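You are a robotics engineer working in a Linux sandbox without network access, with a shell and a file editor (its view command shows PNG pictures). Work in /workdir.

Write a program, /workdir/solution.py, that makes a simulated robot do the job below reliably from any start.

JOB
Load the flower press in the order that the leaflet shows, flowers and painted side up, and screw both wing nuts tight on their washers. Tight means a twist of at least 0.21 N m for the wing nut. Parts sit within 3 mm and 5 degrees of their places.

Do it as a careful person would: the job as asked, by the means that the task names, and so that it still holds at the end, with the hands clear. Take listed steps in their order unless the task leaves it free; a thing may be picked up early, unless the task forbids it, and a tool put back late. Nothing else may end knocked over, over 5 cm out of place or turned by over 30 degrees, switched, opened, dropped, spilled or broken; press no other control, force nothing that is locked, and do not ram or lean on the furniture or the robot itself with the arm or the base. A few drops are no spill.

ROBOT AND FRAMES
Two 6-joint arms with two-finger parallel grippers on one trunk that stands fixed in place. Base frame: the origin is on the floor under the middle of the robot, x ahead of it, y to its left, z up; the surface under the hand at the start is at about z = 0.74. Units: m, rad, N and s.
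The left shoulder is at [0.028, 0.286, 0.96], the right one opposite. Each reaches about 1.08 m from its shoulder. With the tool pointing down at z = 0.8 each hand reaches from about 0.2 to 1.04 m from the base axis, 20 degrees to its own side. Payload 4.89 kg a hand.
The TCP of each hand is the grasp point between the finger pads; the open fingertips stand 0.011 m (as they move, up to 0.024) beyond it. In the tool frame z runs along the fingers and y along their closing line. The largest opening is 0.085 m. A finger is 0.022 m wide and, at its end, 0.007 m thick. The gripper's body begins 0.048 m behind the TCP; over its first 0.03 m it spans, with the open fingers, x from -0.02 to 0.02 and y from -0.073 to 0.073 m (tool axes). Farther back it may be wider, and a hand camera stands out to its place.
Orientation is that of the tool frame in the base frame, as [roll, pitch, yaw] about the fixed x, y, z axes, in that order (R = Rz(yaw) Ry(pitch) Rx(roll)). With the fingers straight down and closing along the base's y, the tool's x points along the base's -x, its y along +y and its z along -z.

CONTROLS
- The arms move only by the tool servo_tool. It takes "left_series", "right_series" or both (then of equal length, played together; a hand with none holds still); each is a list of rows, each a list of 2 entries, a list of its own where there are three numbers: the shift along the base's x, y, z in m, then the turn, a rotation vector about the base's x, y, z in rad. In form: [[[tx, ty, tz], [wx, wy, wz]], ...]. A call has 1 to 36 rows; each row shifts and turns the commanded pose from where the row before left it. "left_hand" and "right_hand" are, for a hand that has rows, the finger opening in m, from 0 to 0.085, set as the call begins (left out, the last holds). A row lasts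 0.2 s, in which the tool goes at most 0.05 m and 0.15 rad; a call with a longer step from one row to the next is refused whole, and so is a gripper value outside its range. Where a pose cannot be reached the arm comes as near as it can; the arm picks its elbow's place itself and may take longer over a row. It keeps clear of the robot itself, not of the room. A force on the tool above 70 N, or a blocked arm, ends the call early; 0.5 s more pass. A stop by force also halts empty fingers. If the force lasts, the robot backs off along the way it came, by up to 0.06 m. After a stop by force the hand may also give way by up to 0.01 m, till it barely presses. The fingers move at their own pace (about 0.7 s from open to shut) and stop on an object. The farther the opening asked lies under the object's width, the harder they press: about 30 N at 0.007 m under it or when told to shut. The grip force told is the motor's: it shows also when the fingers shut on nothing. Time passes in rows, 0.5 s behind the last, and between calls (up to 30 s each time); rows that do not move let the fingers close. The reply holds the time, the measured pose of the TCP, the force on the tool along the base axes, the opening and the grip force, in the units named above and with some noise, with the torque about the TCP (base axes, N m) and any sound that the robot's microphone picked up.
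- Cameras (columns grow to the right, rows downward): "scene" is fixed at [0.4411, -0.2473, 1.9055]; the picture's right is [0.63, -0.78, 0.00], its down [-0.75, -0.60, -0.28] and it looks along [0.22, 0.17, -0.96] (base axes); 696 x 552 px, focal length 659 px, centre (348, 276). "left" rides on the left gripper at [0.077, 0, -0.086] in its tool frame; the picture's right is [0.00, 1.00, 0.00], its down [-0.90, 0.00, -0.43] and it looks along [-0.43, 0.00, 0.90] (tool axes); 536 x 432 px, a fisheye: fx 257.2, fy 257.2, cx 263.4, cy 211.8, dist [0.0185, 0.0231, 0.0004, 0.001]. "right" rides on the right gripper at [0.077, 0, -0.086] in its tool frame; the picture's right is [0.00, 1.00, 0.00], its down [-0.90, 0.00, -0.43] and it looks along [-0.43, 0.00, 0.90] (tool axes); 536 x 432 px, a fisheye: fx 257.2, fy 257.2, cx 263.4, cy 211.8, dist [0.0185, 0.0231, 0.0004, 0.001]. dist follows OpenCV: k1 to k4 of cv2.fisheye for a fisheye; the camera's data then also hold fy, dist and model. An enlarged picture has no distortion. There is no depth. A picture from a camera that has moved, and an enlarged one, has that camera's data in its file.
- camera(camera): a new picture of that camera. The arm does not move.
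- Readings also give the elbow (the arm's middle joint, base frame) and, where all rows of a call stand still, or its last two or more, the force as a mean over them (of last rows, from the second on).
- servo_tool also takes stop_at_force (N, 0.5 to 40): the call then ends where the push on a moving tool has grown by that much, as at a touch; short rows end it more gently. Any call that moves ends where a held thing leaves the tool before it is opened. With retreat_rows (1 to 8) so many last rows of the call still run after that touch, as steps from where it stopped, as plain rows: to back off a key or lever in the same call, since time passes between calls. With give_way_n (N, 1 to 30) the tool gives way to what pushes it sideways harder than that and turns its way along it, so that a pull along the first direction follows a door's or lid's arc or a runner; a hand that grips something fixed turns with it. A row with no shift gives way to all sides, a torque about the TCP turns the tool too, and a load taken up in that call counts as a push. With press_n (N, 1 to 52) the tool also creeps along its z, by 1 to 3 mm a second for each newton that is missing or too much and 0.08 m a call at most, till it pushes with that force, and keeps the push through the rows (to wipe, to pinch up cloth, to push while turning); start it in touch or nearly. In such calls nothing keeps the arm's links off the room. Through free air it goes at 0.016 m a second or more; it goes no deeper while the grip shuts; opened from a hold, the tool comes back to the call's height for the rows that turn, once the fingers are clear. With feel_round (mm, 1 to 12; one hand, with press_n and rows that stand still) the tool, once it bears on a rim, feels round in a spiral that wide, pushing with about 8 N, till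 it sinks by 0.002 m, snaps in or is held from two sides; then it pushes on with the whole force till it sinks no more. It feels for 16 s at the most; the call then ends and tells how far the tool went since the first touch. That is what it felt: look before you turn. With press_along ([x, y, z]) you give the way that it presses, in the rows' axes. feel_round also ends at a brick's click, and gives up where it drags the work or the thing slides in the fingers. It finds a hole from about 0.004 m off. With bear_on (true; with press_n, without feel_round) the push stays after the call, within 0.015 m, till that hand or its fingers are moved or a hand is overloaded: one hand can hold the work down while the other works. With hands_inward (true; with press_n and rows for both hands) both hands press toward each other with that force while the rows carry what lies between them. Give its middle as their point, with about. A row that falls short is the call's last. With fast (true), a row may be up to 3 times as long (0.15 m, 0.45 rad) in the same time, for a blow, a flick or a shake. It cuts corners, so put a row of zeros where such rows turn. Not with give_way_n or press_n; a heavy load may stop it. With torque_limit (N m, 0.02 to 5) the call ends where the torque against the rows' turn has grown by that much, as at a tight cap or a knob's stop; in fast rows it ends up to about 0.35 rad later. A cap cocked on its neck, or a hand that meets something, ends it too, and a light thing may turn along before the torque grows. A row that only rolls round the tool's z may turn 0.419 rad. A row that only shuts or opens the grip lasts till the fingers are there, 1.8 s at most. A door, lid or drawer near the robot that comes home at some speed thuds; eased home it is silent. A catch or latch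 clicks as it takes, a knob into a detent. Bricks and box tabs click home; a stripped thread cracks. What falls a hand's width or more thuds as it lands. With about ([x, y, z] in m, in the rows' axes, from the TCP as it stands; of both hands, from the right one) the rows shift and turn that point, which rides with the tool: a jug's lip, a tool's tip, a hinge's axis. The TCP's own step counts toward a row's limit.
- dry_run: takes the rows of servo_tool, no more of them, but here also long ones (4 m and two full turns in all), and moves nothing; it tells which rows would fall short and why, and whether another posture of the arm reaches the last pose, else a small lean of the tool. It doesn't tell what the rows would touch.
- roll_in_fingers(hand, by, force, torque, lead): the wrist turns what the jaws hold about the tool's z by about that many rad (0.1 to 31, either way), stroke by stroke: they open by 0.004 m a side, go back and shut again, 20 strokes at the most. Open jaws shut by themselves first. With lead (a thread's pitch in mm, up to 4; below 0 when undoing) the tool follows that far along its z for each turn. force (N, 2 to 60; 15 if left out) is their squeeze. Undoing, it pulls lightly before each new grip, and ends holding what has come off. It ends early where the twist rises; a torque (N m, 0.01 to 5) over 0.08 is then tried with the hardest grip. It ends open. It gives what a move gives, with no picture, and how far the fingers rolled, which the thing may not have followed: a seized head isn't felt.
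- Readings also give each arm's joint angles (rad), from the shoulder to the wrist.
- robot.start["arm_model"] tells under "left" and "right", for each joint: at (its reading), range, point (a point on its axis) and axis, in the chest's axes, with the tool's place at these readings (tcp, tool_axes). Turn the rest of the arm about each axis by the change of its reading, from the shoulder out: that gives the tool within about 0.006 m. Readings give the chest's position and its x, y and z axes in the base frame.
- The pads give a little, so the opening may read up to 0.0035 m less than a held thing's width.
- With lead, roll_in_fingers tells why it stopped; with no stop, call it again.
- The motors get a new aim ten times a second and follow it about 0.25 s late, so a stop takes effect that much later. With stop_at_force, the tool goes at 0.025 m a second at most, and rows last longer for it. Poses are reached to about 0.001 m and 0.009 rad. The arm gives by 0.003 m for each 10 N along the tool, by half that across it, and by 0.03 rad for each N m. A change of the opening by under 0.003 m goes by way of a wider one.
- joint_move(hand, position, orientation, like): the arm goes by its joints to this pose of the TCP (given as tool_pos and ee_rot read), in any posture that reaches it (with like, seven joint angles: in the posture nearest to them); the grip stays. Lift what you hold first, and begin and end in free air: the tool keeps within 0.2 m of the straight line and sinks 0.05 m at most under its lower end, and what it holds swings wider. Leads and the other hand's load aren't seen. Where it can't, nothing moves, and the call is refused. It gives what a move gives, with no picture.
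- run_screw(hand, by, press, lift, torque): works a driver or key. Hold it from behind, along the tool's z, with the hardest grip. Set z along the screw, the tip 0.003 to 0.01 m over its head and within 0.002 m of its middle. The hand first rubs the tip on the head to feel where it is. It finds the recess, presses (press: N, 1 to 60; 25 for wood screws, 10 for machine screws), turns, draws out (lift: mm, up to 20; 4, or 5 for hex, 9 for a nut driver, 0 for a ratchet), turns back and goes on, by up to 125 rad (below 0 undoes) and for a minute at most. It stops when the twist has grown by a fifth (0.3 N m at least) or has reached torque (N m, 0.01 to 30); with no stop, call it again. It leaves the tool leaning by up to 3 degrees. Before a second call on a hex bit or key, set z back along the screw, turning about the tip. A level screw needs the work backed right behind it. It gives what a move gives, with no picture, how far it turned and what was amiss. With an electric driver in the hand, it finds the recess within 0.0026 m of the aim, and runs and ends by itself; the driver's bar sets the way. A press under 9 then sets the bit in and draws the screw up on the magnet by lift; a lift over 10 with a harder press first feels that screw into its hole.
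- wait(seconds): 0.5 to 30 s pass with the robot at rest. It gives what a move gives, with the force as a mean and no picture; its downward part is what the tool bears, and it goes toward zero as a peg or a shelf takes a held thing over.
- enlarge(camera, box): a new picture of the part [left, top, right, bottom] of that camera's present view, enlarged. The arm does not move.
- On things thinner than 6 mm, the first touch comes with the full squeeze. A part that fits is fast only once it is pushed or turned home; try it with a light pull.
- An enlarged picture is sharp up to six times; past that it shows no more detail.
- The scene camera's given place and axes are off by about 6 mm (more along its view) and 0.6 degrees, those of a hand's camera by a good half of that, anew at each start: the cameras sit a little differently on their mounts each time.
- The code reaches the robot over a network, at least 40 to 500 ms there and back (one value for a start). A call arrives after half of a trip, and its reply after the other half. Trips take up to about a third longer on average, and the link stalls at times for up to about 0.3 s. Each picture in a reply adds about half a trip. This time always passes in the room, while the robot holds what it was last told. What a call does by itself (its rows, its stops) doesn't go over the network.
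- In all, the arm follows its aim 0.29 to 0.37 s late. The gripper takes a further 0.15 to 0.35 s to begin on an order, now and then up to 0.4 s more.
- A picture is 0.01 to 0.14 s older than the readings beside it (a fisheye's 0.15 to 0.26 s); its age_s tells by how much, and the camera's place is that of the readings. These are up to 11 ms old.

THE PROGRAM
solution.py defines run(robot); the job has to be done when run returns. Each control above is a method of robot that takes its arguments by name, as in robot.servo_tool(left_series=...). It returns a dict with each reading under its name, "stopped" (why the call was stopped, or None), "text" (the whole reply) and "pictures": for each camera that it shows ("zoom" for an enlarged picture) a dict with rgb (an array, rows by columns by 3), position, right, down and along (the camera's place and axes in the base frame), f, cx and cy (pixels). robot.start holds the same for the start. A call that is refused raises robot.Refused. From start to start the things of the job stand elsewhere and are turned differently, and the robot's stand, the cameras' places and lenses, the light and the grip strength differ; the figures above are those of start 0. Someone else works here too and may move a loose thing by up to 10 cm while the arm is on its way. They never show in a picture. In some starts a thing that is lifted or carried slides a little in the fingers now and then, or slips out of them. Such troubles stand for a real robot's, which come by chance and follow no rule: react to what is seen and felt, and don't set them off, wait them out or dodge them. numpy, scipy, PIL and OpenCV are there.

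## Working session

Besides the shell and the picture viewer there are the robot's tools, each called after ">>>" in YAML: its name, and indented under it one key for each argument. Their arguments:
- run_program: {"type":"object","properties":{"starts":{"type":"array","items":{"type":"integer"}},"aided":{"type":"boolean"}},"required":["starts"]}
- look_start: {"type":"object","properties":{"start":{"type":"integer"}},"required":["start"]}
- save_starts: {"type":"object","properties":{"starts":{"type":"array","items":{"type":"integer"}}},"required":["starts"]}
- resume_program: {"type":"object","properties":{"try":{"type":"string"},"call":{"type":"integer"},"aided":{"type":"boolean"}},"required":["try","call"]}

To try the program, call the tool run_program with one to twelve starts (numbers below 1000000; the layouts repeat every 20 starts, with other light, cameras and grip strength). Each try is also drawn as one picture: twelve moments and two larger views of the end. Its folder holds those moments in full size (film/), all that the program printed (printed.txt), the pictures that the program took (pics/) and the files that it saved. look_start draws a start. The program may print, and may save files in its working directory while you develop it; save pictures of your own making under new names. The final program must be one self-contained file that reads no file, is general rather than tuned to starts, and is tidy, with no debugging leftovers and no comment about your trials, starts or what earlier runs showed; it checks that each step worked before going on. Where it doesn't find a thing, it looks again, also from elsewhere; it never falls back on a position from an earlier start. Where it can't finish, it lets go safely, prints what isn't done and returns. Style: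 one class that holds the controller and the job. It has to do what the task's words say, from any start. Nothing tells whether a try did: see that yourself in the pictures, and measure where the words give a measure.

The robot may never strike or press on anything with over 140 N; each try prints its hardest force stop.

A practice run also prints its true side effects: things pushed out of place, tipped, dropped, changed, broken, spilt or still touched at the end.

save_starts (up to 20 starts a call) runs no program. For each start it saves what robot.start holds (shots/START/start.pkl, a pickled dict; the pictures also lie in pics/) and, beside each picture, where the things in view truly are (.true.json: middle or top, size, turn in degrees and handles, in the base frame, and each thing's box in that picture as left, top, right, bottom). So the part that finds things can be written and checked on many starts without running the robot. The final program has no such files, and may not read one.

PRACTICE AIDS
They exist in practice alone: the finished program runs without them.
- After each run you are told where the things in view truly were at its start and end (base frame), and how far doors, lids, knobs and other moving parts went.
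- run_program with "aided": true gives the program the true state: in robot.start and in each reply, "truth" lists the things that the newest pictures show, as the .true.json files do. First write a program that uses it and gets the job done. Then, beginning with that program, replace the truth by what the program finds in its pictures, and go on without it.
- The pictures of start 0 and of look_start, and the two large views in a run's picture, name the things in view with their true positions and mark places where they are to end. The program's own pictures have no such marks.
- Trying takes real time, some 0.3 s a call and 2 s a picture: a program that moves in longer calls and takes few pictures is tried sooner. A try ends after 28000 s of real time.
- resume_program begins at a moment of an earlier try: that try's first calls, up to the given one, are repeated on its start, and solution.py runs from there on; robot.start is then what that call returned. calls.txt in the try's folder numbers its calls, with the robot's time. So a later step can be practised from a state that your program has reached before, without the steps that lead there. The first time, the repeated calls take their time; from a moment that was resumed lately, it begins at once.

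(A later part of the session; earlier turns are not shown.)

View /workdir/runs/006_start1/film.png

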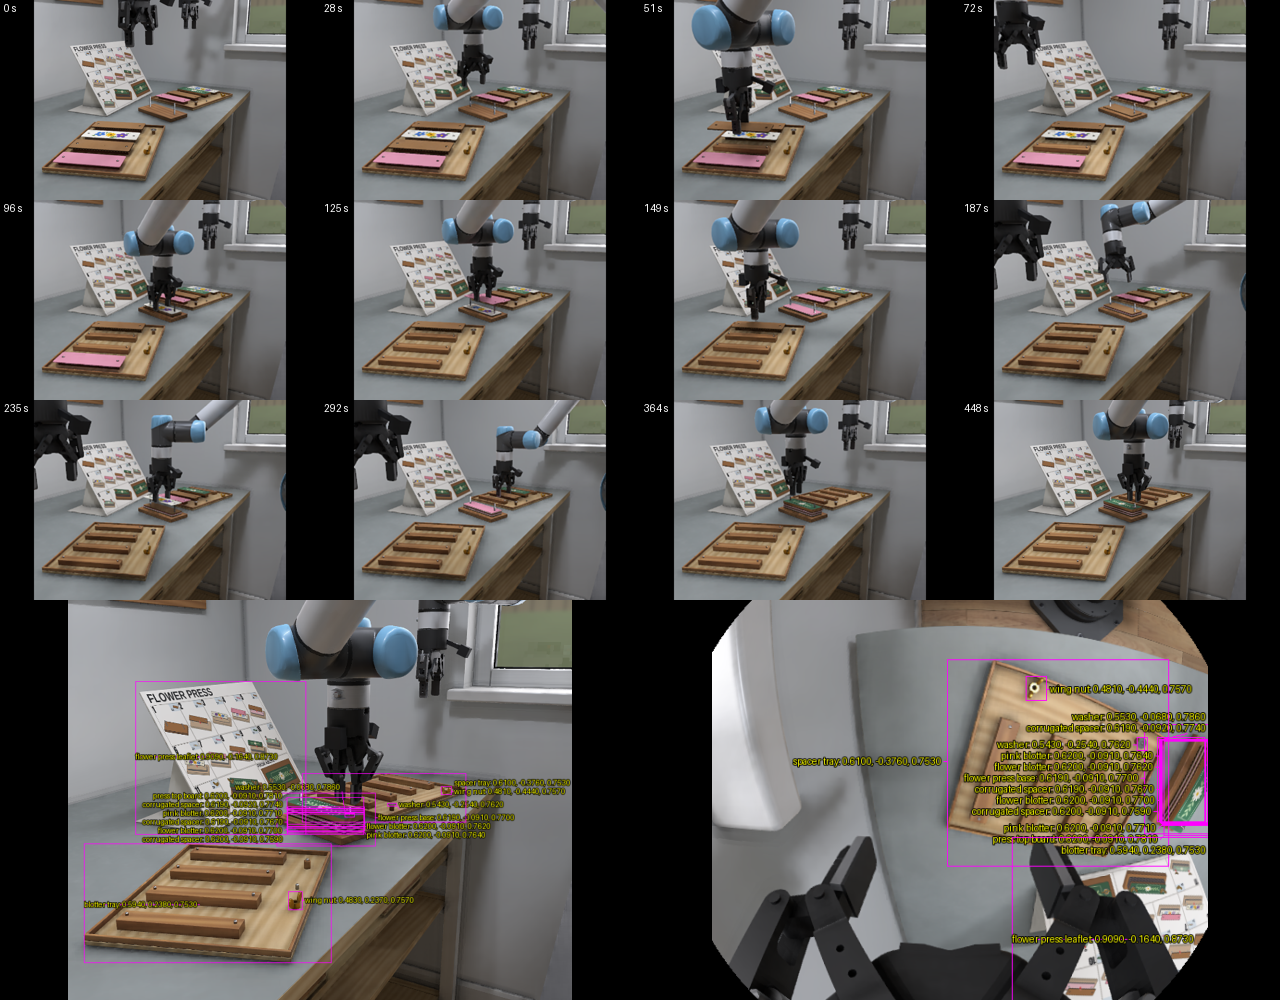

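```bash
cd /workdir && ls -la . dev runs && cat dev/main.py
```

```text
.:
total 68
drwxr-xr-x  8 agent agent  4096 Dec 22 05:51 .
drwxr-xr-x 22 root  root   4096 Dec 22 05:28 ..
drwxr-xr-x  2 agent agent  4096 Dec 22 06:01 __pycache__
drwxr-xr-x  2 agent agent  4096 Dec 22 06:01 dev
drwxr-xr-x  2 agent agent  4096 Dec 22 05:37 pics
drwxr-xr-x 12 agent agent  4096 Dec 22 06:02 runs
drwxr-xr-x 22 agent agent  4096 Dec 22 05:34 shots
-rw-r--r--  1 agent agent 32113 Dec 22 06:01 solution.py
drwxr-xr-x  3 agent agent  4096 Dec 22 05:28 start0

dev:
total 108
drwxr-xr-x 2 agent agent  4096 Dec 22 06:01 .
drwxr-xr-x 8 agent agent  4096 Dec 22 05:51 ..
-rw-r--r-- 1 agent agent  2062 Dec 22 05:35 base.py
-rwxr-xr-x 1 agent agent   116 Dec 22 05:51 build.sh
-rw-r--r-- 1 agent agent  1653 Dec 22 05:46 col.py
-rw-r--r-- 1 agent agent  1989 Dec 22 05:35 e1.py
-rw-r--r-- 1 agent agent  2538 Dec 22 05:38 e2.py
-rw-r--r-- 1 agent agent  1059 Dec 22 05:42 e3.py
-rw-r--r-- 1 agent agent  1683 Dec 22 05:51 hooks.py
-rw-r--r-- 1 agent agent  1494 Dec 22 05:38 leaf.py
-rw-r--r-- 1 agent agent 26393 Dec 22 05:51 main.py
-rw-r--r-- 1 agent agent   443 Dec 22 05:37 mont.py
-rw-r--r-- 1 agent agent  1421 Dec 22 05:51 off.py
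-rw-r--r-- 1 agent agent   184 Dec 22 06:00 show.py
-rw-r--r-- 1 agent agent  1200 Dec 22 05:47 t1.py
-rw-r--r-- 1 agent agent  1944 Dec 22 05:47 t2.py
-rw-r--r-- 1 agent agent   518 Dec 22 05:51 t3.py
-rw-r--r-- 1 agent agent  3592 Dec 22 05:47 v0.py
-rw-r--r-- 1 agent agent   244 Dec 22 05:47 x.pkl
-rw-r--r-- 1 agent agent  4037 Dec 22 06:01 x1.py
-rw-r--r-- 1 agent agent   252 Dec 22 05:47 xb.pkl

runs:
total 48
drwxr-xr-x 12 agent agent 4096 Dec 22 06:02 .
drwxr-xr-x  8 agent agent 4096 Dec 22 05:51 ..
drwxr-xr-x  4 agent agent 4096 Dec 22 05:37 002_start0
drwxr-xr-x  4 agent agent 4096 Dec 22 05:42 003_start0
drwxr-xr-x  4 agent agent 4096 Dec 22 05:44 004_start0
drwxr-xr-x  4 agent agent 4096 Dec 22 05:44 004_start1
drwxr-xr-x  4 agent agent 4096 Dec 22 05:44 004_start2
drwxr-xr-x  4 agent agent 4096 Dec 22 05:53 005_start0
drwxr-xr-x  4 agent agent 4096 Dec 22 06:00 005_start1
drwxr-xr-x  4 agent agent 4096 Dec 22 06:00 005_start11
drwxr-xr-x  4 agent agent 4096 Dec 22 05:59 005_start18
drwxr-xr-x  4 agent agent 4096 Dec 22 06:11 006_start1
"""Load the flower press in the leaflet's order and screw both wing nuts tight."""
import time

import cv2
import numpy as np
from scipy.optimize import least_squares
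from scipy.spatial.transform import Rotation

# The kit's measures (m).
TABLE_Z = 0.74
BASE_SIZE = (0.190, 0.090)
BASE_THICKNESS = 0.016
BASE_BEVEL = 0.0006
BOLT_X = 0.070
BOLT_LENGTH = 0.0445
SHEET_SIZE = (0.168, 0.054)
HOLE_RADIUS = 0.004
THICKNESS = {"spacer": 0.004, "flower blotter": 0.002, "pink blotter": 0.002, "top board": 0.009}
SHEET_REST = 0.022
TRAY_FLOOR = 0.008

# Steps 2 to 9 of the leaflet, from the bottom up.
LAYERS = ("spacer", "flower blotter", "pink blotter", "spacer",
          "flower blotter", "pink blotter", "spacer", "top board")

# Hues as (log red/green, log green/blue), the grey table being (0, 0).
HUE = {"base": (0.32, 0.35), "spacer": (0.31, 0.36), "pink blotter": (0.39, -0.14),
       "top board": (-0.27, 0.23)}

SIDE = {"left": 1, "right": -1}
TRAVEL_Z = 0.845
STILL = [[0.0, 0.0, 0.0], [0.0, 0.0, 0.0]]


# ---------------------------------------------------------------- geometry

def frame(position=(0, 0, 0), yaw=0.0, pitch=0.0):
    pose = np.eye(4)
    pose[:3, :3] = Rotation.from_euler("ZY", [yaw, pitch]).as_matrix()
    pose[:3, 3] = position
    return pose


def tool_frame(position, yaw=0.0, pitch=0.0):
    """Fingers down, closing across the direction yaw, the camera on its near side."""
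    return frame(position, yaw, pitch) @ np.diag([-1.0, 1, -1, 1])


def nudge(step):
    """The pose given by a shift and a rotation vector."""
    pose = np.eye(4)
    pose[:3, :3] = Rotation.from_rotvec(step[3:6]).as_matrix()
    pose[:3, 3] = step[:3]
    return pose


def step_between(start, end):
    """Shift and rotation vector, in base axes, that lead from one pose to another."""
    turn = Rotation.from_matrix(end[:3, :3] @ start[:3, :3].T).as_rotvec()
    return np.r_[end[:3, 3] - start[:3, 3], turn]


def shifted(pose, shift):
    moved = pose.copy()
    moved[:3, 3] += shift
    return moved


def at_height(pose, z):
    return shifted(pose, (0, 0, z - pose[2, 3]))


def apply(pose, points):
    return np.asarray(points) @ pose[:3, :3].T + pose[:3, 3]


def inverse(pose):
    return np.linalg.inv(pose)


def yaw_of(pose):
    return np.arctan2(pose[1, 0], pose[0, 0])


def tilt_of(pose):
    return np.arccos(min(1.0, abs(pose[2, 2])))


def half_turn_near(yaw, near=0.0):
    """The direction yaw or its opposite, whichever lies nearer."""
    return near + (yaw - near + np.pi / 2) % np.pi - np.pi / 2


def fingertip(opening):
    """How far the fingertips stand beyond the TCP."""
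    return np.interp(opening, [0.018, 0.032, 0.054, 0.068, 0.085], [0.0243, 0.0232, 0.0201, 0.0166, 0.011])


# ---------------------------------------------------------------- pictures

def project(view, points, camera=None):
    """Pixels at which a view shows points of the base frame."""
    camera = view["camera"] if camera is None else camera
    x, y, z = np.moveaxis((np.asarray(points) - camera[:3, 3]) @ camera[:3, :3], -1, 0)
    if view["dist"] is None:
        scale = 1 / np.maximum(z, 1e-6)
    else:
        radius = np.hypot(x, y)
        angle = np.arctan2(radius, z)
        scale = angle * np.polyval(np.r_[view["dist"][::-1], 1], angle ** 2) / np.maximum(radius, 1e-12)
    return np.stack([x * scale, y * scale], -1) * view["focal"] + view["centre"]


def sample(image, pixels):
    pixels = np.asarray(pixels, np.float32)
    return cv2.remap(image, pixels[..., 0], pixels[..., 1], cv2.INTER_LINEAR)


def in_sight(view, points, margin=3):
    """Which points lie in the picture, behind neither the gripper nor a held sheet."""
    points = np.asarray(points)
    pixels = project(view, points)
    height, width = view["image"].shape[:2]
    clear = np.all((pixels > margin) & (pixels < np.array([width, height]) - 1 - margin), -1)
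    if view["dist"] is not None:
        clear &= np.linalg.norm(pixels - view["centre"], axis=-1) < 0.535 * width
    to_tool = inverse(view["tool"])
    eye = apply(to_tool, view["camera"][:3, 3])
    ray = apply(to_tool, points) - eye
    for x in (0.013, 0.0, -0.013):
        share = (x - eye[0]) / np.minimum(ray[..., 0], -1e-9)
        y, z = np.abs(eye[1] + share * ray[..., 1]), eye[2] + share * ray[..., 2]
        finger = (z < fingertip(view["opening"]) + 0.003) & (y > view["opening"] / 2 - 0.002) & (y < 0.08)
        clear &= ~((share < 1) & (finger | (z < -0.052)))
    if view["cover"] is not None:
        to_sheet = inverse(view["tool"] @ view["cover"])
        eye = apply(to_sheet, view["camera"][:3, 3])
        ray = apply(to_sheet, points) - eye
        hit = eye[:2] - ray[..., :2] * (eye[2] / np.minimum(ray[..., 2:], -1e-9))
        clear &= np.any(np.abs(hit) > np.array(SHEET_SIZE) / 2 + 0.0008, -1)
    return clear


def tones(rgb):
    """Lightness and the two hue numbers of each pixel."""
    logs = np.log(rgb + 6)
    return logs.mean(-1), logs[..., 0] - logs[..., 1], logs[..., 1] - logs[..., 2]


def likeness(rgb, kind):
    """How much each pixel looks like the top of that kind of thing, from 0 to 1."""
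    light, red, yellow = tones(rgb)
    if kind == "flower blotter":
        paper = np.exp(-(red ** 2 + yellow ** 2) / (2 * 0.09 ** 2)) * np.clip((light - 4.9) / 0.35, 0, 1)
        petal = (yellow < -0.25) | (yellow > 0.8)
        return np.maximum(paper, petal * (light > 4)).astype(np.float32)
    if kind == "table":
        return np.exp(-(red ** 2 + yellow ** 2) / (2 * 0.12 ** 2))
    hue = HUE[kind]
    if kind == "top board":
        return np.clip(red / hue[0] * 2 - 0.4, 0, 1).astype(np.float32) * (yellow > 0.05)
    return np.exp(-(red - hue[0]) ** 2 / (2 * 0.07 ** 2) - (yellow - hue[1]) ** 2 / (2 * 0.13 ** 2))


def plan_view(view, middle, radius, pixel):
    """The level plane through middle as seen from above: colours, what is in sight, places."""
    steps = np.arange(-round(radius / pixel), round(radius / pixel) + 1) * pixel
    places = np.stack(np.broadcast_arrays(steps[None, :], steps[:, None], 0.0), -1) + middle
    rgb = sample(view["image"], project(view, places))
    return rgb, in_sight(view, places) & (rgb.max(-1) > 30), places


def within(pose, size, points, margin=0.0):
    """Which points lie over a rectangle."""
    return np.all(np.abs(apply(inverse(pose), points)[..., :2]) < np.array(size) / 2 + margin, -1)


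def find_rectangle(view, kind, size, middle, radius, yaws, pixel, base=None):
    """The level rectangle near middle that stands out most in its kind's colour: pose, contrast.

    What lies over the given base is left out.
    """
    rgb, seen, places = plan_view(view, middle, radius + 0.6 * size[0], pixel)
    inside = likeness(rgb, kind)
    if base is not None:
        inside = inside * ~within(base, BASE_SIZE, places, 0.005)
    around = 1 - likeness(rgb, "table") if kind == "base" else inside
    layers = np.dstack([inside * seen, seen, around * seen]).astype(np.float32)
    half = len(layers) // 2
    inner_box = tuple(2 * round(side / pixel / 2 - 0.5) + 1 for side in size)
    outer_box = tuple(side + 2 * round(0.008 / pixel) for side in inner_box)
    inner_area, ring_area = np.prod(inner_box), np.prod(outer_box) - np.prod(inner_box)
    offsets = (np.stack(np.meshgrid(*[np.arange(len(layers))] * 2), -1) - half) * pixel
    too_far = np.linalg.norm(offsets, axis=-1) > radius
    best = (None, -1.0)
    for yaw in yaws:
        turn = cv2.getRotationMatrix2D((half, half), np.degrees(yaw), 1)
        turned = cv2.warpAffine(layers, turn, layers.shape[:2])
        inner = cv2.boxFilter(turned, -1, inner_box, normalize=False)
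        ring = cv2.boxFilter(turned, -1, outer_box, normalize=False) - inner
        contrast = (inner[..., 0] / np.maximum(inner[..., 1], 0.8 * inner_area)
                    - ring[..., 2] / np.maximum(ring[..., 1], 1))
        contrast[too_far | (ring[..., 1] < 0.5 * ring_area)] = -1
        _, peak, _, (column, row) = cv2.minMaxLoc(contrast)
        if peak > best[1]:
            best = (frame(middle, yaw) @ frame((*offsets[row, column], 0)), peak)
    return best


# ---------------------------------------------------------------- edge fitting

def rectangle_edge(size, z=0.0):
    """Points on a rectangle's straight sides, with their outward and lengthwise directions."""
    rows = []
    for sign in (-1, 1):
        rows += [(x, sign * size[1] / 2, z, 0, sign, 0, 1, 0, 0)
                 for x in np.linspace(-1, 1, 41) * (size[0] / 2 - 0.006)]
        rows += [(sign * size[0] / 2, y, z, sign, 0, 0, 0, 1, 0)
                 for y in np.linspace(-1, 1, 21) * (size[1] / 2 - 0.006)]
    return np.array(rows, float).reshape(-1, 3, 3)


def circle_edge(centre, radius, count=32):
    angle = np.linspace(0, 2 * np.pi, count, endpoint=False)
    out = np.c_[np.cos(angle), np.sin(angle), 0 * angle]
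    return np.stack([centre + radius * out, out, np.cross([0, 0, 1], out)], 1)


def faces_eye(edge, eye):
    return np.sum((eye - edge[:, 0]) * edge[:, 1], -1) > 0


def base_outline(eye):
    """The base's top edges that show against the table; its pose is that of its top face."""
    edge = rectangle_edge(np.array(BASE_SIZE) - BASE_BEVEL, -BASE_BEVEL)
    return edge[~faces_eye(edge, eye)]


def sheet_outline(eye):
    """A sheet's top edges that show against the background, and its holes."""
    edge = rectangle_edge(SHEET_SIZE)
    holes = [circle_edge((x, 0, 0), HOLE_RADIUS, 16) for x in (-BOLT_X, BOLT_X)]
    return np.concatenate([edge[~faces_eye(edge, eye)], *holes])


def find_edges(view, outline, pose, reach, falling=None):
    """Look across an outline for the picture's edges, reach pixels to either side.

    With falling, only edges count where that mix of colours drops outward. Returns the
    outline's points in sight, the pixels found, the directions searched and which were found.
    """
    edge = outline(apply(inverse(pose), view["camera"][:3, 3]))
    edge = edge[in_sight(view, apply(pose, edge[:, 0]), reach + 3)]
    if not len(edge):
        return np.zeros((0, 3)), np.zeros((0, 2)), np.zeros((0, 2)), np.zeros(0, bool)
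    pixels = project(view, apply(pose, edge[:, 0]))
    outward, along = (project(view, apply(pose, edge[:, 0] + 1e-4 * edge[:, k])) - pixels for k in (1, 2))
    along /= np.linalg.norm(along, axis=1, keepdims=True)
    across = along[:, ::-1] * [1, -1]
    across *= np.sign(np.sum(across * outward, 1, keepdims=True))
    steps = np.arange(-reach - 1.5, reach + 1.6, 0.5)
    lines = pixels[:, None] + across[:, None] * steps[:, None]
    profile = sum(sample(view["smooth"], lines + k * along[:, None]) for k in (-1.2, 0, 1.2)) / 3
    slope, steps = profile[:, 4:] - profile[:, :-4], steps[2:-2]
    strength = np.linalg.norm(slope, axis=2) if falling is None else np.maximum(-slope @ falling, 0)
    before, here, after = strength[:, :-2], strength[:, 1:-1], strength[:, 2:]
    merit = np.sqrt(here) * (here >= before) * (here > after) * np.exp(-0.5 * (steps[1:-1] / reach) ** 2)
    pick = np.arange(len(edge)), np.argmax(merit, 1)
    bend = np.minimum(before[pick] - 2 * here[pick] + after[pick], -1e-6)
    offset = steps[1:-1][pick[1]] + 0.25 * (before[pick] - after[pick]) / bend
    return edge[:, 0], pixels + across * offset[:, None], across, (merit[pick] > 0) & (here[pick] > 6)
< truncated lines 336-340 >
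...sum((project(view, apply(pose, points), camera) - pixels) * across, 1)[found]


def robust_solve(misses, spread, scale, start=0.0):
    """The step that makes misses small, outliers aside, each part kept to about its spread."""
    spread = np.asarray(spread, float)
    step = start / spread
    for _ in range(6):
        miss = misses(step * spread)
        slopes = np.stack([(misses((step + 1e-3 * unit) * spread) - miss) / 1e-3
                           for unit in np.eye(len(step))], 1)
        weighted = slopes.T / (scale ** 2 + miss ** 2)
        step -= np.linalg.solve(weighted @ slopes + np.eye(len(step)), weighted @ miss + step)
    return step * spread


def fit_outline(view, outline, pose, spread, reaches, falling=None):
    """Move a pose till its outline lies on the picture's edges: pose, share of it that does."""
    start, step = pose, np.zeros(6)
    for reach in reaches:
        edges = find_edges(view, outline, pose, reach, falling)
        if edges[3].sum() < 12:
            return start, 0.0
        step = robust_solve(lambda step: edge_misses(view, edges, start @ nudge(step)), spread, reach / 5, step)
        pose = start @ nudge(step)
    tolerance = 0.8 if view["dist"] is not None else 1.6
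    return pose, np.sum(np.abs(edge_misses(view, edges, pose)) < tolerance) / len(edges[0])


WOOD_EDGE = np.array([1.0, 0.0, -1.0])


class FlowerPress:
    """The controller and the job."""

    def __init__(self, robot):
        self.robot = robot
        self.state = robot.start
        self.aim = {hand: self.tool(hand) for hand in SIDE}
        self.mount = {hand: np.eye(4) for hand in SIDE}
        self.balance = {hand: np.ones(3) for hand in SIDE}
        self.table = TABLE_Z
        self.base = None
        self.stack = 0.0

    def note(self, *words):
        pass

    # ------------------------------------------------------------ moving

    def tool(self, hand):
        pose = frame(self.state[hand + "_tool_pos"])
        pose[:3, :3] = Rotation.from_euler("xyz", self.state[hand + "_ee_rot"]).as_matrix()
        return pose

    def opening(self, hand):
        return self.state[hand + "_width"]

    def servo(self, hand, rows, grip=None, **options):
        """Play rows on one hand; returns why they were stopped, or None."""
        if grip is not None:
            options[hand + "_hand"] = float(grip)
        for first in range(0, len(rows), 36):
            part = rows[first:first + 36]
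            self.state = self.robot.servo_tool(**{hand + "_series": part}, **options)
            if self.state["stopped"]:
                self.note("stopped:", self.state["stopped"])
                self.aim[hand] = self.tool(hand)
                return self.state["stopped"]
            for shift, turn in part:
                self.aim[hand][:3, :3] = Rotation.from_rotvec(turn).as_matrix() @ self.aim[hand][:3, :3]
                self.aim[hand][:3, 3] += shift
        return None

    def move(self, hand, *poses, pace=0.04, grip=None, **options):
        """Go through the poses in straight lines, by at most pace (m) a row."""
        rows, start = [], self.aim[hand]
        for pose in poses:
            step = step_between(start, pose)
            count = int(max(1, np.ceil(np.linalg.norm(step[:3]) / pace), np.ceil(np.linalg.norm(step[3:]) / 0.14)))
            rows += [(step / count).reshape(2, 3).tolist()] * count
            start = pose
        return self.servo(hand, rows, grip, **options)

    def travel(self, hand, pose, grip=None, height=TRAVEL_Z):
        """Go to a pose by way of a height at which nothing stands in the way."""
        here = self.aim[hand]
        route = [at_height(here, height)] if here[2, 3] < height - 0.002 else []
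        if abs(yaw_of(-here) - yaw_of(-pose)) > 2.5:
            route.append(tool_frame(np.r_[(here[:2, 3] + pose[:2, 3]) / 2, max(height, pose[2, 3])]))
        route += [at_height(pose, height), pose] if pose[2, 3] < height - 0.002 else [pose]
        return self.move(hand, *route, grip=grip)

    def grip(self, hand, opening):
        return self.servo(hand, [STILL], opening)

    def settle(self, hand, pose, within=0.0005, lever=0.0, tries=8):
        """Correct the aim till the measured tool stands at the pose; lever is the held thing's half length."""
        for attempt in range(tries):
            miss = step_between(self.tool(hand), pose)
            off = np.linalg.norm(miss[:2]) + lever * abs(miss[5])
            self.note("settle", np.round(miss * 1000, 1))
            if off < within * (1 + attempt / tries) and abs(miss[2]) < 0.001:
                break
            if self.servo(hand, [(0.7 * miss).reshape(2, 3).tolist()]):
                break

    def park(self, hand):
        self.travel(hand, tool_frame((0.56, SIDE[hand] * 0.45, 0.98)), grip=0.085)

    # ------------------------------------------------------------ looking

    def as_view(self, hand, picture, cover=None):
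        given = np.eye(4)
        given[:3] = np.c_[picture["right"], picture["down"], picture["along"], picture["position"]]
        image = picture["rgb"].astype(np.float32) * self.balance[hand].astype(np.float32)
        return {"image": image, "smooth": cv2.GaussianBlur(image, (0, 0), 0.7),
                "given": given, "camera": given @ self.mount[hand],
                "focal": np.array([picture["f"], picture.get("fy", picture["f"])]),
                "centre": np.array([picture["cx"], picture["cy"]]) - 0.5,
                "dist": np.array(picture["dist"]) if picture.get("model") == "fisheye" else None,
                "tool": self.tool(hand), "opening": self.opening(hand), "cover": cover}

    def look(self, hand, cover=None):
        time.sleep(0.25)
        return self.as_view(hand, self.robot.camera(camera=hand)["pictures"][hand], cover)

    def look_closely(self, hand, view, point, half=45):
        """An enlarged picture of a point that the view shows."""
        height, width = view["image"].shape[:2]
        x, y = np.clip(project(view, point), half, [width - half, height - half]).astype(int).tolist()
        reply = self.robot.enlarge(camera=hand, box=[x - half, y - half, x + half, y + half])
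        return self.as_view(hand, reply["pictures"]["zoom"])

    def balance_colours(self, hand):
        """Take the table as a mid grey."""
        rgb = self.robot.start["pictures"][hand]["rgb"].astype(np.float32)
        light, red, yellow = tones(rgb)
        grey = (np.abs(red) < 0.15) & (np.abs(yellow) < 0.15) & (light > 4.3)
        height, width = grey.shape
        part = np.s_[:height * 3 // 5, width // 5:-width // 5]
        self.balance[hand] = 145 / np.median(rgb[part][grey[part]], axis=0)

    def eye_over(self, point, height, yaw=0.0, pitch=0.0):
        """The tool pose that puts the camera so high over a point."""
        pose = tool_frame((0, 0, 0), yaw, pitch)
        return shifted(pose, np.asarray(point) + (0, 0, height) - apply(pose, (0.077, 0, -0.086)))

    # ------------------------------------------------------------ the base

    def spot_base(self, view, near, radius, yaws=None):
        """The base's pose in a view, or None."""
        middle = np.r_[near[:2], self.table + BASE_THICKNESS]
        yaws = np.radians(np.arange(-90, 90, 3)) if yaws is None else yaws
        pose, contrast = find_rectangle(view, "base", BASE_SIZE, middle, radius, yaws, 0.002)
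        if contrast < 0.3:
            self.note("base contrast", contrast)
            return None
        pose, share = fit_outline(view, base_outline, pose, [0.005, 0.005, 0.005, 0.002, 0.002, 0.05],
                                  (10, 6, 3, 2), WOOD_EDGE)
        self.note("base", np.round(pose[:3, 3], 4), round(yaw_of(pose), 4), "contrast", round(contrast, 2), "share", round(share, 2))
        return pose if share > 0.5 else None

    def search_base(self, hand):
        for x, y in ((0.62, 0.0), (0.72, 0.0), (0.48, 0.0), (0.62, 0.15), (0.62, -0.15)):
            self.travel(hand, self.eye_over((x, y, self.table), 0.33), grip=0.085)
            pose = self.spot_base(self.look(hand), (x, y), 0.26)
            if pose is not None:
                self.base = frame(np.r_[pose[:2, 3], self.table + BASE_THICKNESS], half_turn_near(yaw_of(pose)))
                return
        raise RuntimeError("the press base is not in sight")

    def calibrate(self, hand):
        """Find how the camera sits on its mount, from views of the base from several sides."""
        sightings = []
        for yaw, pitch, height in ((1.5, 0.0, 0.18), (0.7, 0.35, 0.22), (0.0, -0.25, 0.26),
                                   (-0.7, 0.35, 0.18), (-1.5, 0.0, 0.18)):
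            self.travel(hand, self.eye_over(self.base[:3, 3], height, SIDE[hand] * yaw, pitch), grip=0.085)
            view = self.look(hand)
            pose = self.spot_base(view, self.base[:3, 3], 0.025, yaw_of(self.base) + np.radians([-4, -2, 0, 2, 4]))
            if pose is None:
                return False
            sightings.append((view, find_edges(view, base_outline, pose, 2, WOOD_EDGE)))

        def misses(step):
            base = self.base @ frame(step[6:9], step[9])
            return np.concatenate([edge_misses(view, (edges[0] * (1 + np.r_[step[10] / np.array(BASE_SIZE), 0]), *edges[1:]), base, view["given"] @ nudge(step))
                                   for view, edges in sightings])

        spread = [0.005] * 3 + [0.007] * 3 + [0.01, 0.01, 0.002, 0.05, 0.001]
        step = np.zeros(len(spread))
        for scale in (10, 2, 0.3):
            step = robust_solve(misses, spread, scale, step)
        self.note("calibration", hand, np.round(step * 1000, 2), "median miss", np.median(np.abs(misses(step))))
        if np.mean(np.abs(misses(step)) < 0.6) < 0.8:
            return False
        self.mount[hand] = nudge(step)
        self.base = self.base @ frame((step[6], step[7], 0), step[9])
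        return True

    def measure_base(self, hand):
        """Look at the base from straight above; returns the view."""
        yaw = yaw_of(self.base)
        self.travel(hand, self.eye_over(apply(self.base, (-0.03, 0, 0)), 0.19, yaw), grip=0.085)
        view = self.look(hand)
        pose, share = fit_outline(view, base_outline, self.base, [0.003, 0.003, 0.001, 1e-6, 1e-6, 0.03],
                                  (8, 4, 2), WOOD_EDGE)
        self.note("measure base", np.round(pose[:3, 3], 4), round(yaw_of(pose), 4), "share", round(share, 2))
        if share > 0.7:
            self.base = at_height(pose, self.base[2, 3])
        return view

    # ------------------------------------------------------------ sheets

    def spot_sheet(self, view, kind, near, radius, yaws=None, pixel=0.002):
        middle = np.r_[near[:2], self.table + SHEET_REST + THICKNESS[kind]]
        yaws = np.radians(np.arange(-90, 90, 3)) if yaws is None else yaws
        pose, contrast = find_rectangle(view, kind, SHEET_SIZE, middle, radius, yaws, pixel, self.base)
        if contrast < 0.3:
            self.note(kind, "contrast", contrast)
            return None
        pose, share = fit_outline(view, sheet_outline, pose, [0.003, 0.003, 0.002, 0.005, 0.005, 0.03], (5, 3, 2))
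        self.note(kind, np.round(pose[:3, 3], 4), round(yaw_of(pose), 4), "contrast", round(contrast, 2), "share", round(share, 2))
        return pose if share > 0.4 else None

    def pick_sheet(self, hand, kind):
        place = (0.64, SIDE[hand] * 0.30, self.table)
        self.travel(hand, self.eye_over(place, 0.33), grip=0.085)
        sheet = self.spot_sheet(self.look(hand), kind, place, 0.28)
        yaw = half_turn_near(yaw_of(sheet))
        self.travel(hand, tool_frame(sheet[:3, 3] + (0, 0, 0.05), yaw), grip=0.066)
        sheet = self.spot_sheet(self.look(hand), kind, sheet[:3, 3], 0.012, yaw + np.radians([-3, -1.5, 0, 1.5, 3]), 0.001)
        foot = self.table + SHEET_REST
        grasp = tool_frame(np.r_[sheet[:2, 3], foot - 0.006 + fingertip(SHEET_SIZE[1])], yaw_of(sheet))
        self.move(hand, grasp, pace=0.015)
        self.settle(hand, grasp, 0.0007, 0.04)
        held = inverse(self.tool(hand)) @ at_height(sheet, foot + THICKNESS[kind])
        self.grip(hand, SHEET_SIZE[1] - 0.008)
        self.note("grip", self.opening(hand), self.state[hand + "_grasp_force"], self.state[hand + "_wrist_force"])
        self.move(hand, shifted(self.aim[hand], (0, 0, 0.01)), pace=0.005)
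        self.move(hand, at_height(self.aim[hand], 0.83), pace=0.02)
        return self.held_sheet(self.look(hand), held)

    def held_sheet(self, view, held):
        pose, share = fit_outline(view, sheet_outline, view["tool"] @ held, [0.003, 0.001, 0.003, 0.01, 0.05, 0.01], (8, 5, 3, 2))
        now = inverse(view["tool"]) @ pose
        self.note("held", np.round(now[:3, 3] * 1000, 2), np.round(step_between(tool_frame((0, 0, 0)), now)[3:] * 1000), "share", round(share, 2))
        return now

    def place_sheet(self, hand, kind, held):
        def tool_for(height):
            return self.base @ frame((0, 0, height + THICKNESS[kind])) @ inverse(held)
        self.travel(hand, tool_for(BOLT_LENGTH + 0.004), height=0.83)
        view = self.look(hand)
        held = self.held_sheet(view, held)
        view["cover"] = held
        pose, share = fit_outline(view, base_outline, self.base, [0.003, 0.003, 1e-6, 1e-6, 1e-6, 0.03], (5, 3, 2), WOOD_EDGE)
        self.note("hover base", np.round(pose[:3, 3], 4), round(yaw_of(pose), 4), "share", round(share, 2), len(find_edges(view, base_outline, pose, 2)[0]))
        self.move(hand, tool_for(BOLT_LENGTH + 0.002))
        self.settle(hand, tool_for(BOLT_LENGTH + 0.002), 0.0007, BOLT_X)
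        stop = self.move(hand, shifted(self.aim[hand], (0, 0, -0.008)), pace=0.002, stop_at_force=2.5)
        self.note("in", stop, self.state[hand + "_tool_pos"], self.state[hand + "_wrist_force"])
        low = self.base[2, 3] + self.stack + fingertip(SHEET_SIZE[1]) + 0.001
        stop = self.move(hand, at_height(self.aim[hand], low), pace=0.005, stop_at_force=6)
        self.note("down", stop, self.state[hand + "_tool_pos"], self.state[hand + "_wrist_force"])
        self.grip(hand, 0.066)
        self.stack += THICKNESS[kind]
        view = self.measure_base(hand)
        pose, share = fit_outline(view, sheet_outline, self.base @ frame((0, 0, self.stack)), [0.002, 0.002, 0.003, 0.02, 0.02, 0.02], (5, 3, 2))
        self.note("placed", np.round(step_between(np.eye(4), inverse(self.base) @ pose) * 1000, 1), "share", round(share, 2), "stack", self.stack)

    def do_job(self):
        for hand in SIDE:
            self.balance_colours(hand)
        self.park("right")
        self.search_base("left")
        for hand, layers in (("left", LAYERS[:4]), ("right", LAYERS[4:])):
            self.calibrate(hand)
            self.measure_base(hand)
            for kind in layers:
                held = self.pick_sheet(hand, kind)
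                self.place_sheet(hand, kind, held)
            self.park(hand)


def run(robot):
    FlowerPress(robot).do_job()
```

```bash
cd /workdir && cat dev/hooks.py dev/build.sh dev/x1.py dev/off.py dev/show.py dev/t3.py dev/mont.py
```

```text
# ======================= development hooks =======================
import pickle as _pk, traceback as _tb, sys as _sys
class _Count:
    def __init__(s, robot): s._r = robot; s.n = 0; s.start = robot.start; s.Refused = robot.Refused; s.truth = robot.start.get('truth'); s.t = robot.start['t']
    def __getattr__(s, name):
        f = getattr(s._r, name)
        def g(**k):
            r = f(**k); s.n += 1
            if r.get('truth'): s.truth = r['truth']
            s.t = r.get('t', s.t)
            return r
        return g
class Dev(FlowerPress):
    def __init__(s, robot):
        s.logf = open('log.txt', 'w'); s.nv = 0
        super().__init__(_Count(robot))
    def note(s, *w):
        print(f'[{s.robot.n} {s.robot.t:.0f}s v{s.nv}]', *w, file=s.logf, flush=True)
    def as_view(s, hand, picture, *a, **k):
        v = super().as_view(hand, picture, *a, **k); s.nv += 1
        d = {k: x for k, x in v.items() if k not in ('image', 'smooth')}
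        d.update(png=cv2.imencode('.png', picture['rgb'])[1], balance=s.balance[hand], hand=hand, truth=s.robot.truth, call=s.robot.n,
                 by=[f.name for f in _tb.extract_stack()[-6:-1]], base=s.base, stack=s.stack)
        _pk.dump(d, open(f'v{s.nv:03d}.pkl', 'wb'))
        return v
    def checkpoint(s, name):
        _pk.dump({k: v for k, v in s.__dict__.items() if k not in ('robot', 'logf', 'state', 'nv')}, open(f'ck_{name}.pkl', 'wb')); s.note('CHECKPOINT', name)
def run(robot):
    np.set_printoptions(suppress=True, linewidth=200)
    d = Dev(robot)
    try:
        d.do_job()
    except Exception:
        d.note(_tb.format_exc()); print('EXC', _tb.format_exc()[-300:])
    d.checkpoint('end')
#!/bin/bash
cd /workdir; cat dev/main.py dev/hooks.py "$@" > solution.py; python3 -m py_compile solution.py && date

def resume(robot, path):
    np.set_printoptions(suppress=True, linewidth=200)
    d = Dev(robot); ck=_pk.load(open(path,'rb')); d.__dict__.update(ck); return d
def washer_outline(eye):
    inner=circle_edge((0,0,0),0.0032,24)
    return np.concatenate([circle_edge((0,0,0),0.009,48),inner])
def bolt_outline(eye):
    e=circle_edge((0,0,-0.001),0.003,32)
    return np.concatenate([circle_edge((0,0,0),0.002,32)])
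def run(robot):
    d=resume(robot,'/workdir/runs/005_start1/ck_end.pkl')
    try:
        h='left'; S=lambda: (d.state[h+'_tool_pos'], d.state[h+'_wrist_force'], d.state[h+'_wrist_torque'], d.opening(h), d.state[h+'_grasp_force'])
        d.measure_base(h)
        bolt=apply(d.base,(-BOLT_X,0,BOLT_LENGTH))
        d.travel(h,d.eye_over(bolt,0.135,0),grip=0.04)
        v=d.look(h); z=d.look_closely(h,v,bolt)
        p,sh=fit_outline(z,bolt_outline,frame(bolt),[.001,.001,1e-6,1e-6,1e-6,1e-6],(8,5,3)); d.note('bolt',bolt,p[:3,3],sh)
        bolt=p[:3,3]
        w=np.array([0.539,0.112,0.7626])
        d.travel(h,d.eye_over(w,0.14,0),grip=0.03)
        v=d.look(h); z=d.look_closely(h,v,w)
        p,sh=fit_outline(z,washer_outline,frame(w),[.002,.002,.001,1e-6,1e-6,1e-6],(12,8,5,3)); d.note('washer',p[:3,3],sh)
        g=tool_frame(np.r_[p[:2,3],0.761-0.004+fingertip(0.018)],0)
        d.travel(h,g,height=0.81); d.settle(h,g,0.0006)
        held=inverse(d.tool(h))@p; d.note('exp held',held[:3,3])
        d.grip(h,0.010); d.note('grip',S())
        d.move(h,shifted(d.aim[h],(0,0,0.01)),pace=0.005)
        d.move(h,at_height(d.aim[h],0.835))
        def inhand(held):
            v=d.look(h); z=d.look_closely(h,v,(v['tool']@held)[:3,3])
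            p,sh=fit_outline(z,washer_outline,z['tool']@held,[.002,.001,.002,0.02,0.1,1e-6],(12,8,5,3)); held=inverse(z['tool'])@p
            d.note('held',held[:3,3]*1000,np.round(held[:3,2],3),sh); return held
        held=inhand(held)
        def tool_for(height): return shifted(tool_frame((0,0,0),0), bolt+(0,0,height)-apply(tool_frame((0,0,0),0),held[:3,3]))
        d.travel(h,tool_for(0.004),height=0.835); d.settle(h,tool_for(0.004),0.0004)
        held=inhand(held); d.settle(h,tool_for(0.003),0.0004)
        d.move(h,shifted(d.aim[h],(0,0,-0.007)),pace=0.002,stop_at_force=2); d.note('in',S())
        held=inhand(held)
        d.move(h,at_height(d.aim[h],0.786+fingertip(0.018)+0.001),pace=0.003,stop_at_force=3); d.note('down',S())
        d.grip(h,0.03)
        d.travel(h,d.eye_over(bolt,0.135,0),grip=0.04)
        v=d.look(h); z=d.look_closely(h,v,bolt)
        p,sh=fit_outline(z,bolt_outline,frame(bolt),[.001,.001,1e-6,1e-6,1e-6,1e-6],(8,5,3)); d.note('bolt',bolt,p[:3,3],sh)
        bolt=p[:3,3]
        # nut
        n=np.array([0.484,0.238,0.756])
        d.travel(h,d.eye_over(n,0.15,0),grip=0.03)
        v=d.look(h); z=d.look_closely(h,v,n)
        p,sh=fit_outline(z,lambda eye:circle_edge((0,0,0),0.0065,48),frame(n),[.002,.002,1e-6,1e-6,1e-6,1e-6],(12,8,5,3)); d.note('nut',p[:3,3],sh)
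        g=tool_frame(np.r_[p[:2,3],0.748+0.0025+fingertip(0.013)],np.radians(89))
        d.travel(h,g,height=0.81); d.settle(h,g,0.0006)
        held=inverse(d.tool(h))@p; d.note('exp held',held[:3,3])
        v=d.look(h); z=d.look_closely(h,v,p[:3,3])
        d.grip(h,0.005); d.note('grip',S())
        d.move(h,at_height(d.aim[h],0.835),pace=0.02)
        v=d.look(h); z=d.look_closely(h,v,(v['tool']@held)[:3,3])
        T=tool_frame((0,0,0),1.5); T=shifted(T,bolt+(0,0,0.008+0.002)-apply(T,held[:3,3]))
        d.travel(h,T,height=0.835); d.settle(h,T,0.0004)
        v=d.look(h); z=d.look_closely(h,v,(v['tool']@held)[:3,3])
        d.held=held; d.bolt=bolt
        d.checkpoint('nut')
        d.state=robot.servo_tool(right_series=[[[0,-0.045,0],[0,0,0]]]*24)
        d.note(d.state['stopped'],'|',d.state['text'])
        d.state=robot.servo_tool(right_series=[[[0,0.04,0],[0,0,0]]]*2)
        d.note(d.state['stopped'],'|',d.state['right_tool_pos'])
    except Exception:
        d.note(_tb.format_exc()); print('EXC', _tb.format_exc()[-300:])
import sys,pickle,json,glob; sys.path.insert(0,'/workdir/dev')
from main import *
from PIL import Image
np.set_printoptions(suppress=True,linewidth=200,precision=4)
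class Fake:
    def __init__(s,st): s.start=st
def start_job(i):
    st=pickle.load(open(f'/workdir/shots/{i}/start.pkl','rb')); j=FlowerPress(Fake(st)); j.note=lambda *w:print('   ',*w)
    for h in SIDE: j.balance_colours(h)
    return j,st
def lv(f):
    d=pickle.load(open(f,'rb')); d['rgb']=cv2.imdecode(d['png'],1); d['image']=(d['rgb']*d['balance']).astype(np.float32); d['smooth']=cv2.GaussianBlur(d['image'],(0,0),0.7); return d
def grid(ims,cols,out='/workdir/pics/m.png',w=None):
    ims=[np.clip(i,0,255).astype(np.uint8) for i in ims]; ims=[i if i.ndim==3 else np.dstack([i]*3) for i in ims]
    if w: ims=[cv2.resize(i,(w,i.shape[0]*w//i.shape[1]),interpolation=cv2.INTER_AREA if w<i.shape[1] else cv2.INTER_CUBIC) for i in ims]
    H=max(i.shape[0] for i in ims);W=max(i.shape[1] for i in ims); o=np.zeros((H*((len(ims)+cols-1)//cols),W*cols,3),np.uint8)
    for k,i in enumerate(ims): o[k//cols*H:k//cols*H+i.shape[0],k%cols*W:k%cols*W+i.shape[1]]=i
    Image.fromarray(o).save(out)
def dots(im,uv,c=(255,0,0),r=0.8):
    for p in np.atleast_2d(uv):
        if np.abs(p).max()<5000: cv2.circle(im,tuple((p*16).astype(int).tolist()),int(r*16),c,-1,cv2.LINE_AA,4)
def label(im,t): cv2.putText(im,str(t),(5,22),0,0.7,(255,255,0),2); return im
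from off import *
run=sys.argv[1]; w=int(sys.argv[2]); cols=int(sys.argv[3])
grid([label(lv(f'/workdir/runs/{run}/v{int(n):03d}.pkl')['rgb'].copy(),n) for n in sys.argv[4:]],cols,w=w)
from off import *
import time
for i in range(0,20,3):
    j,st=start_job(i); T=json.load(open(f'/workdir/shots/{i}/pics/000_scene.true.json'))['things']
    b=[t for t in T if 'base' in t['name']][0]; print(i,b['centre'],round(half_turn_near(np.radians(b['yaw'])),3)); j.base=frame(b['centre'])
    for h in SIDE:
        v=j.as_view(h,st['pictures'][h]); t0=time.time()
        j.spot_base(v,(0.62,0),0.26)
        if i<7:
          for k in THICKNESS: j.spot_sheet(v,k,(0.64,SIDE[h]*0.3),0.28)
print(time.time()-t0)
import sys,numpy as np
from PIL import Image
out=sys.argv[1]; cols=int(sys.argv[2]); sz=int(sys.argv[3]); fs=sys.argv[4:]
ims=[Image.open(f).convert('RGB') for f in fs]
ims=[i.resize((sz,int(i.height*sz/i.width)),Image.LANCZOS) if sz else i for i in ims]
W=max(i.width for i in ims);H=max(i.height for i in ims)
o=Image.new('RGB',(W*cols,H*((len(ims)+cols-1)//cols)))
for k,i in enumerate(ims): o.paste(i,((k%cols)*W,(k//cols)*H))
o.save(out)
```

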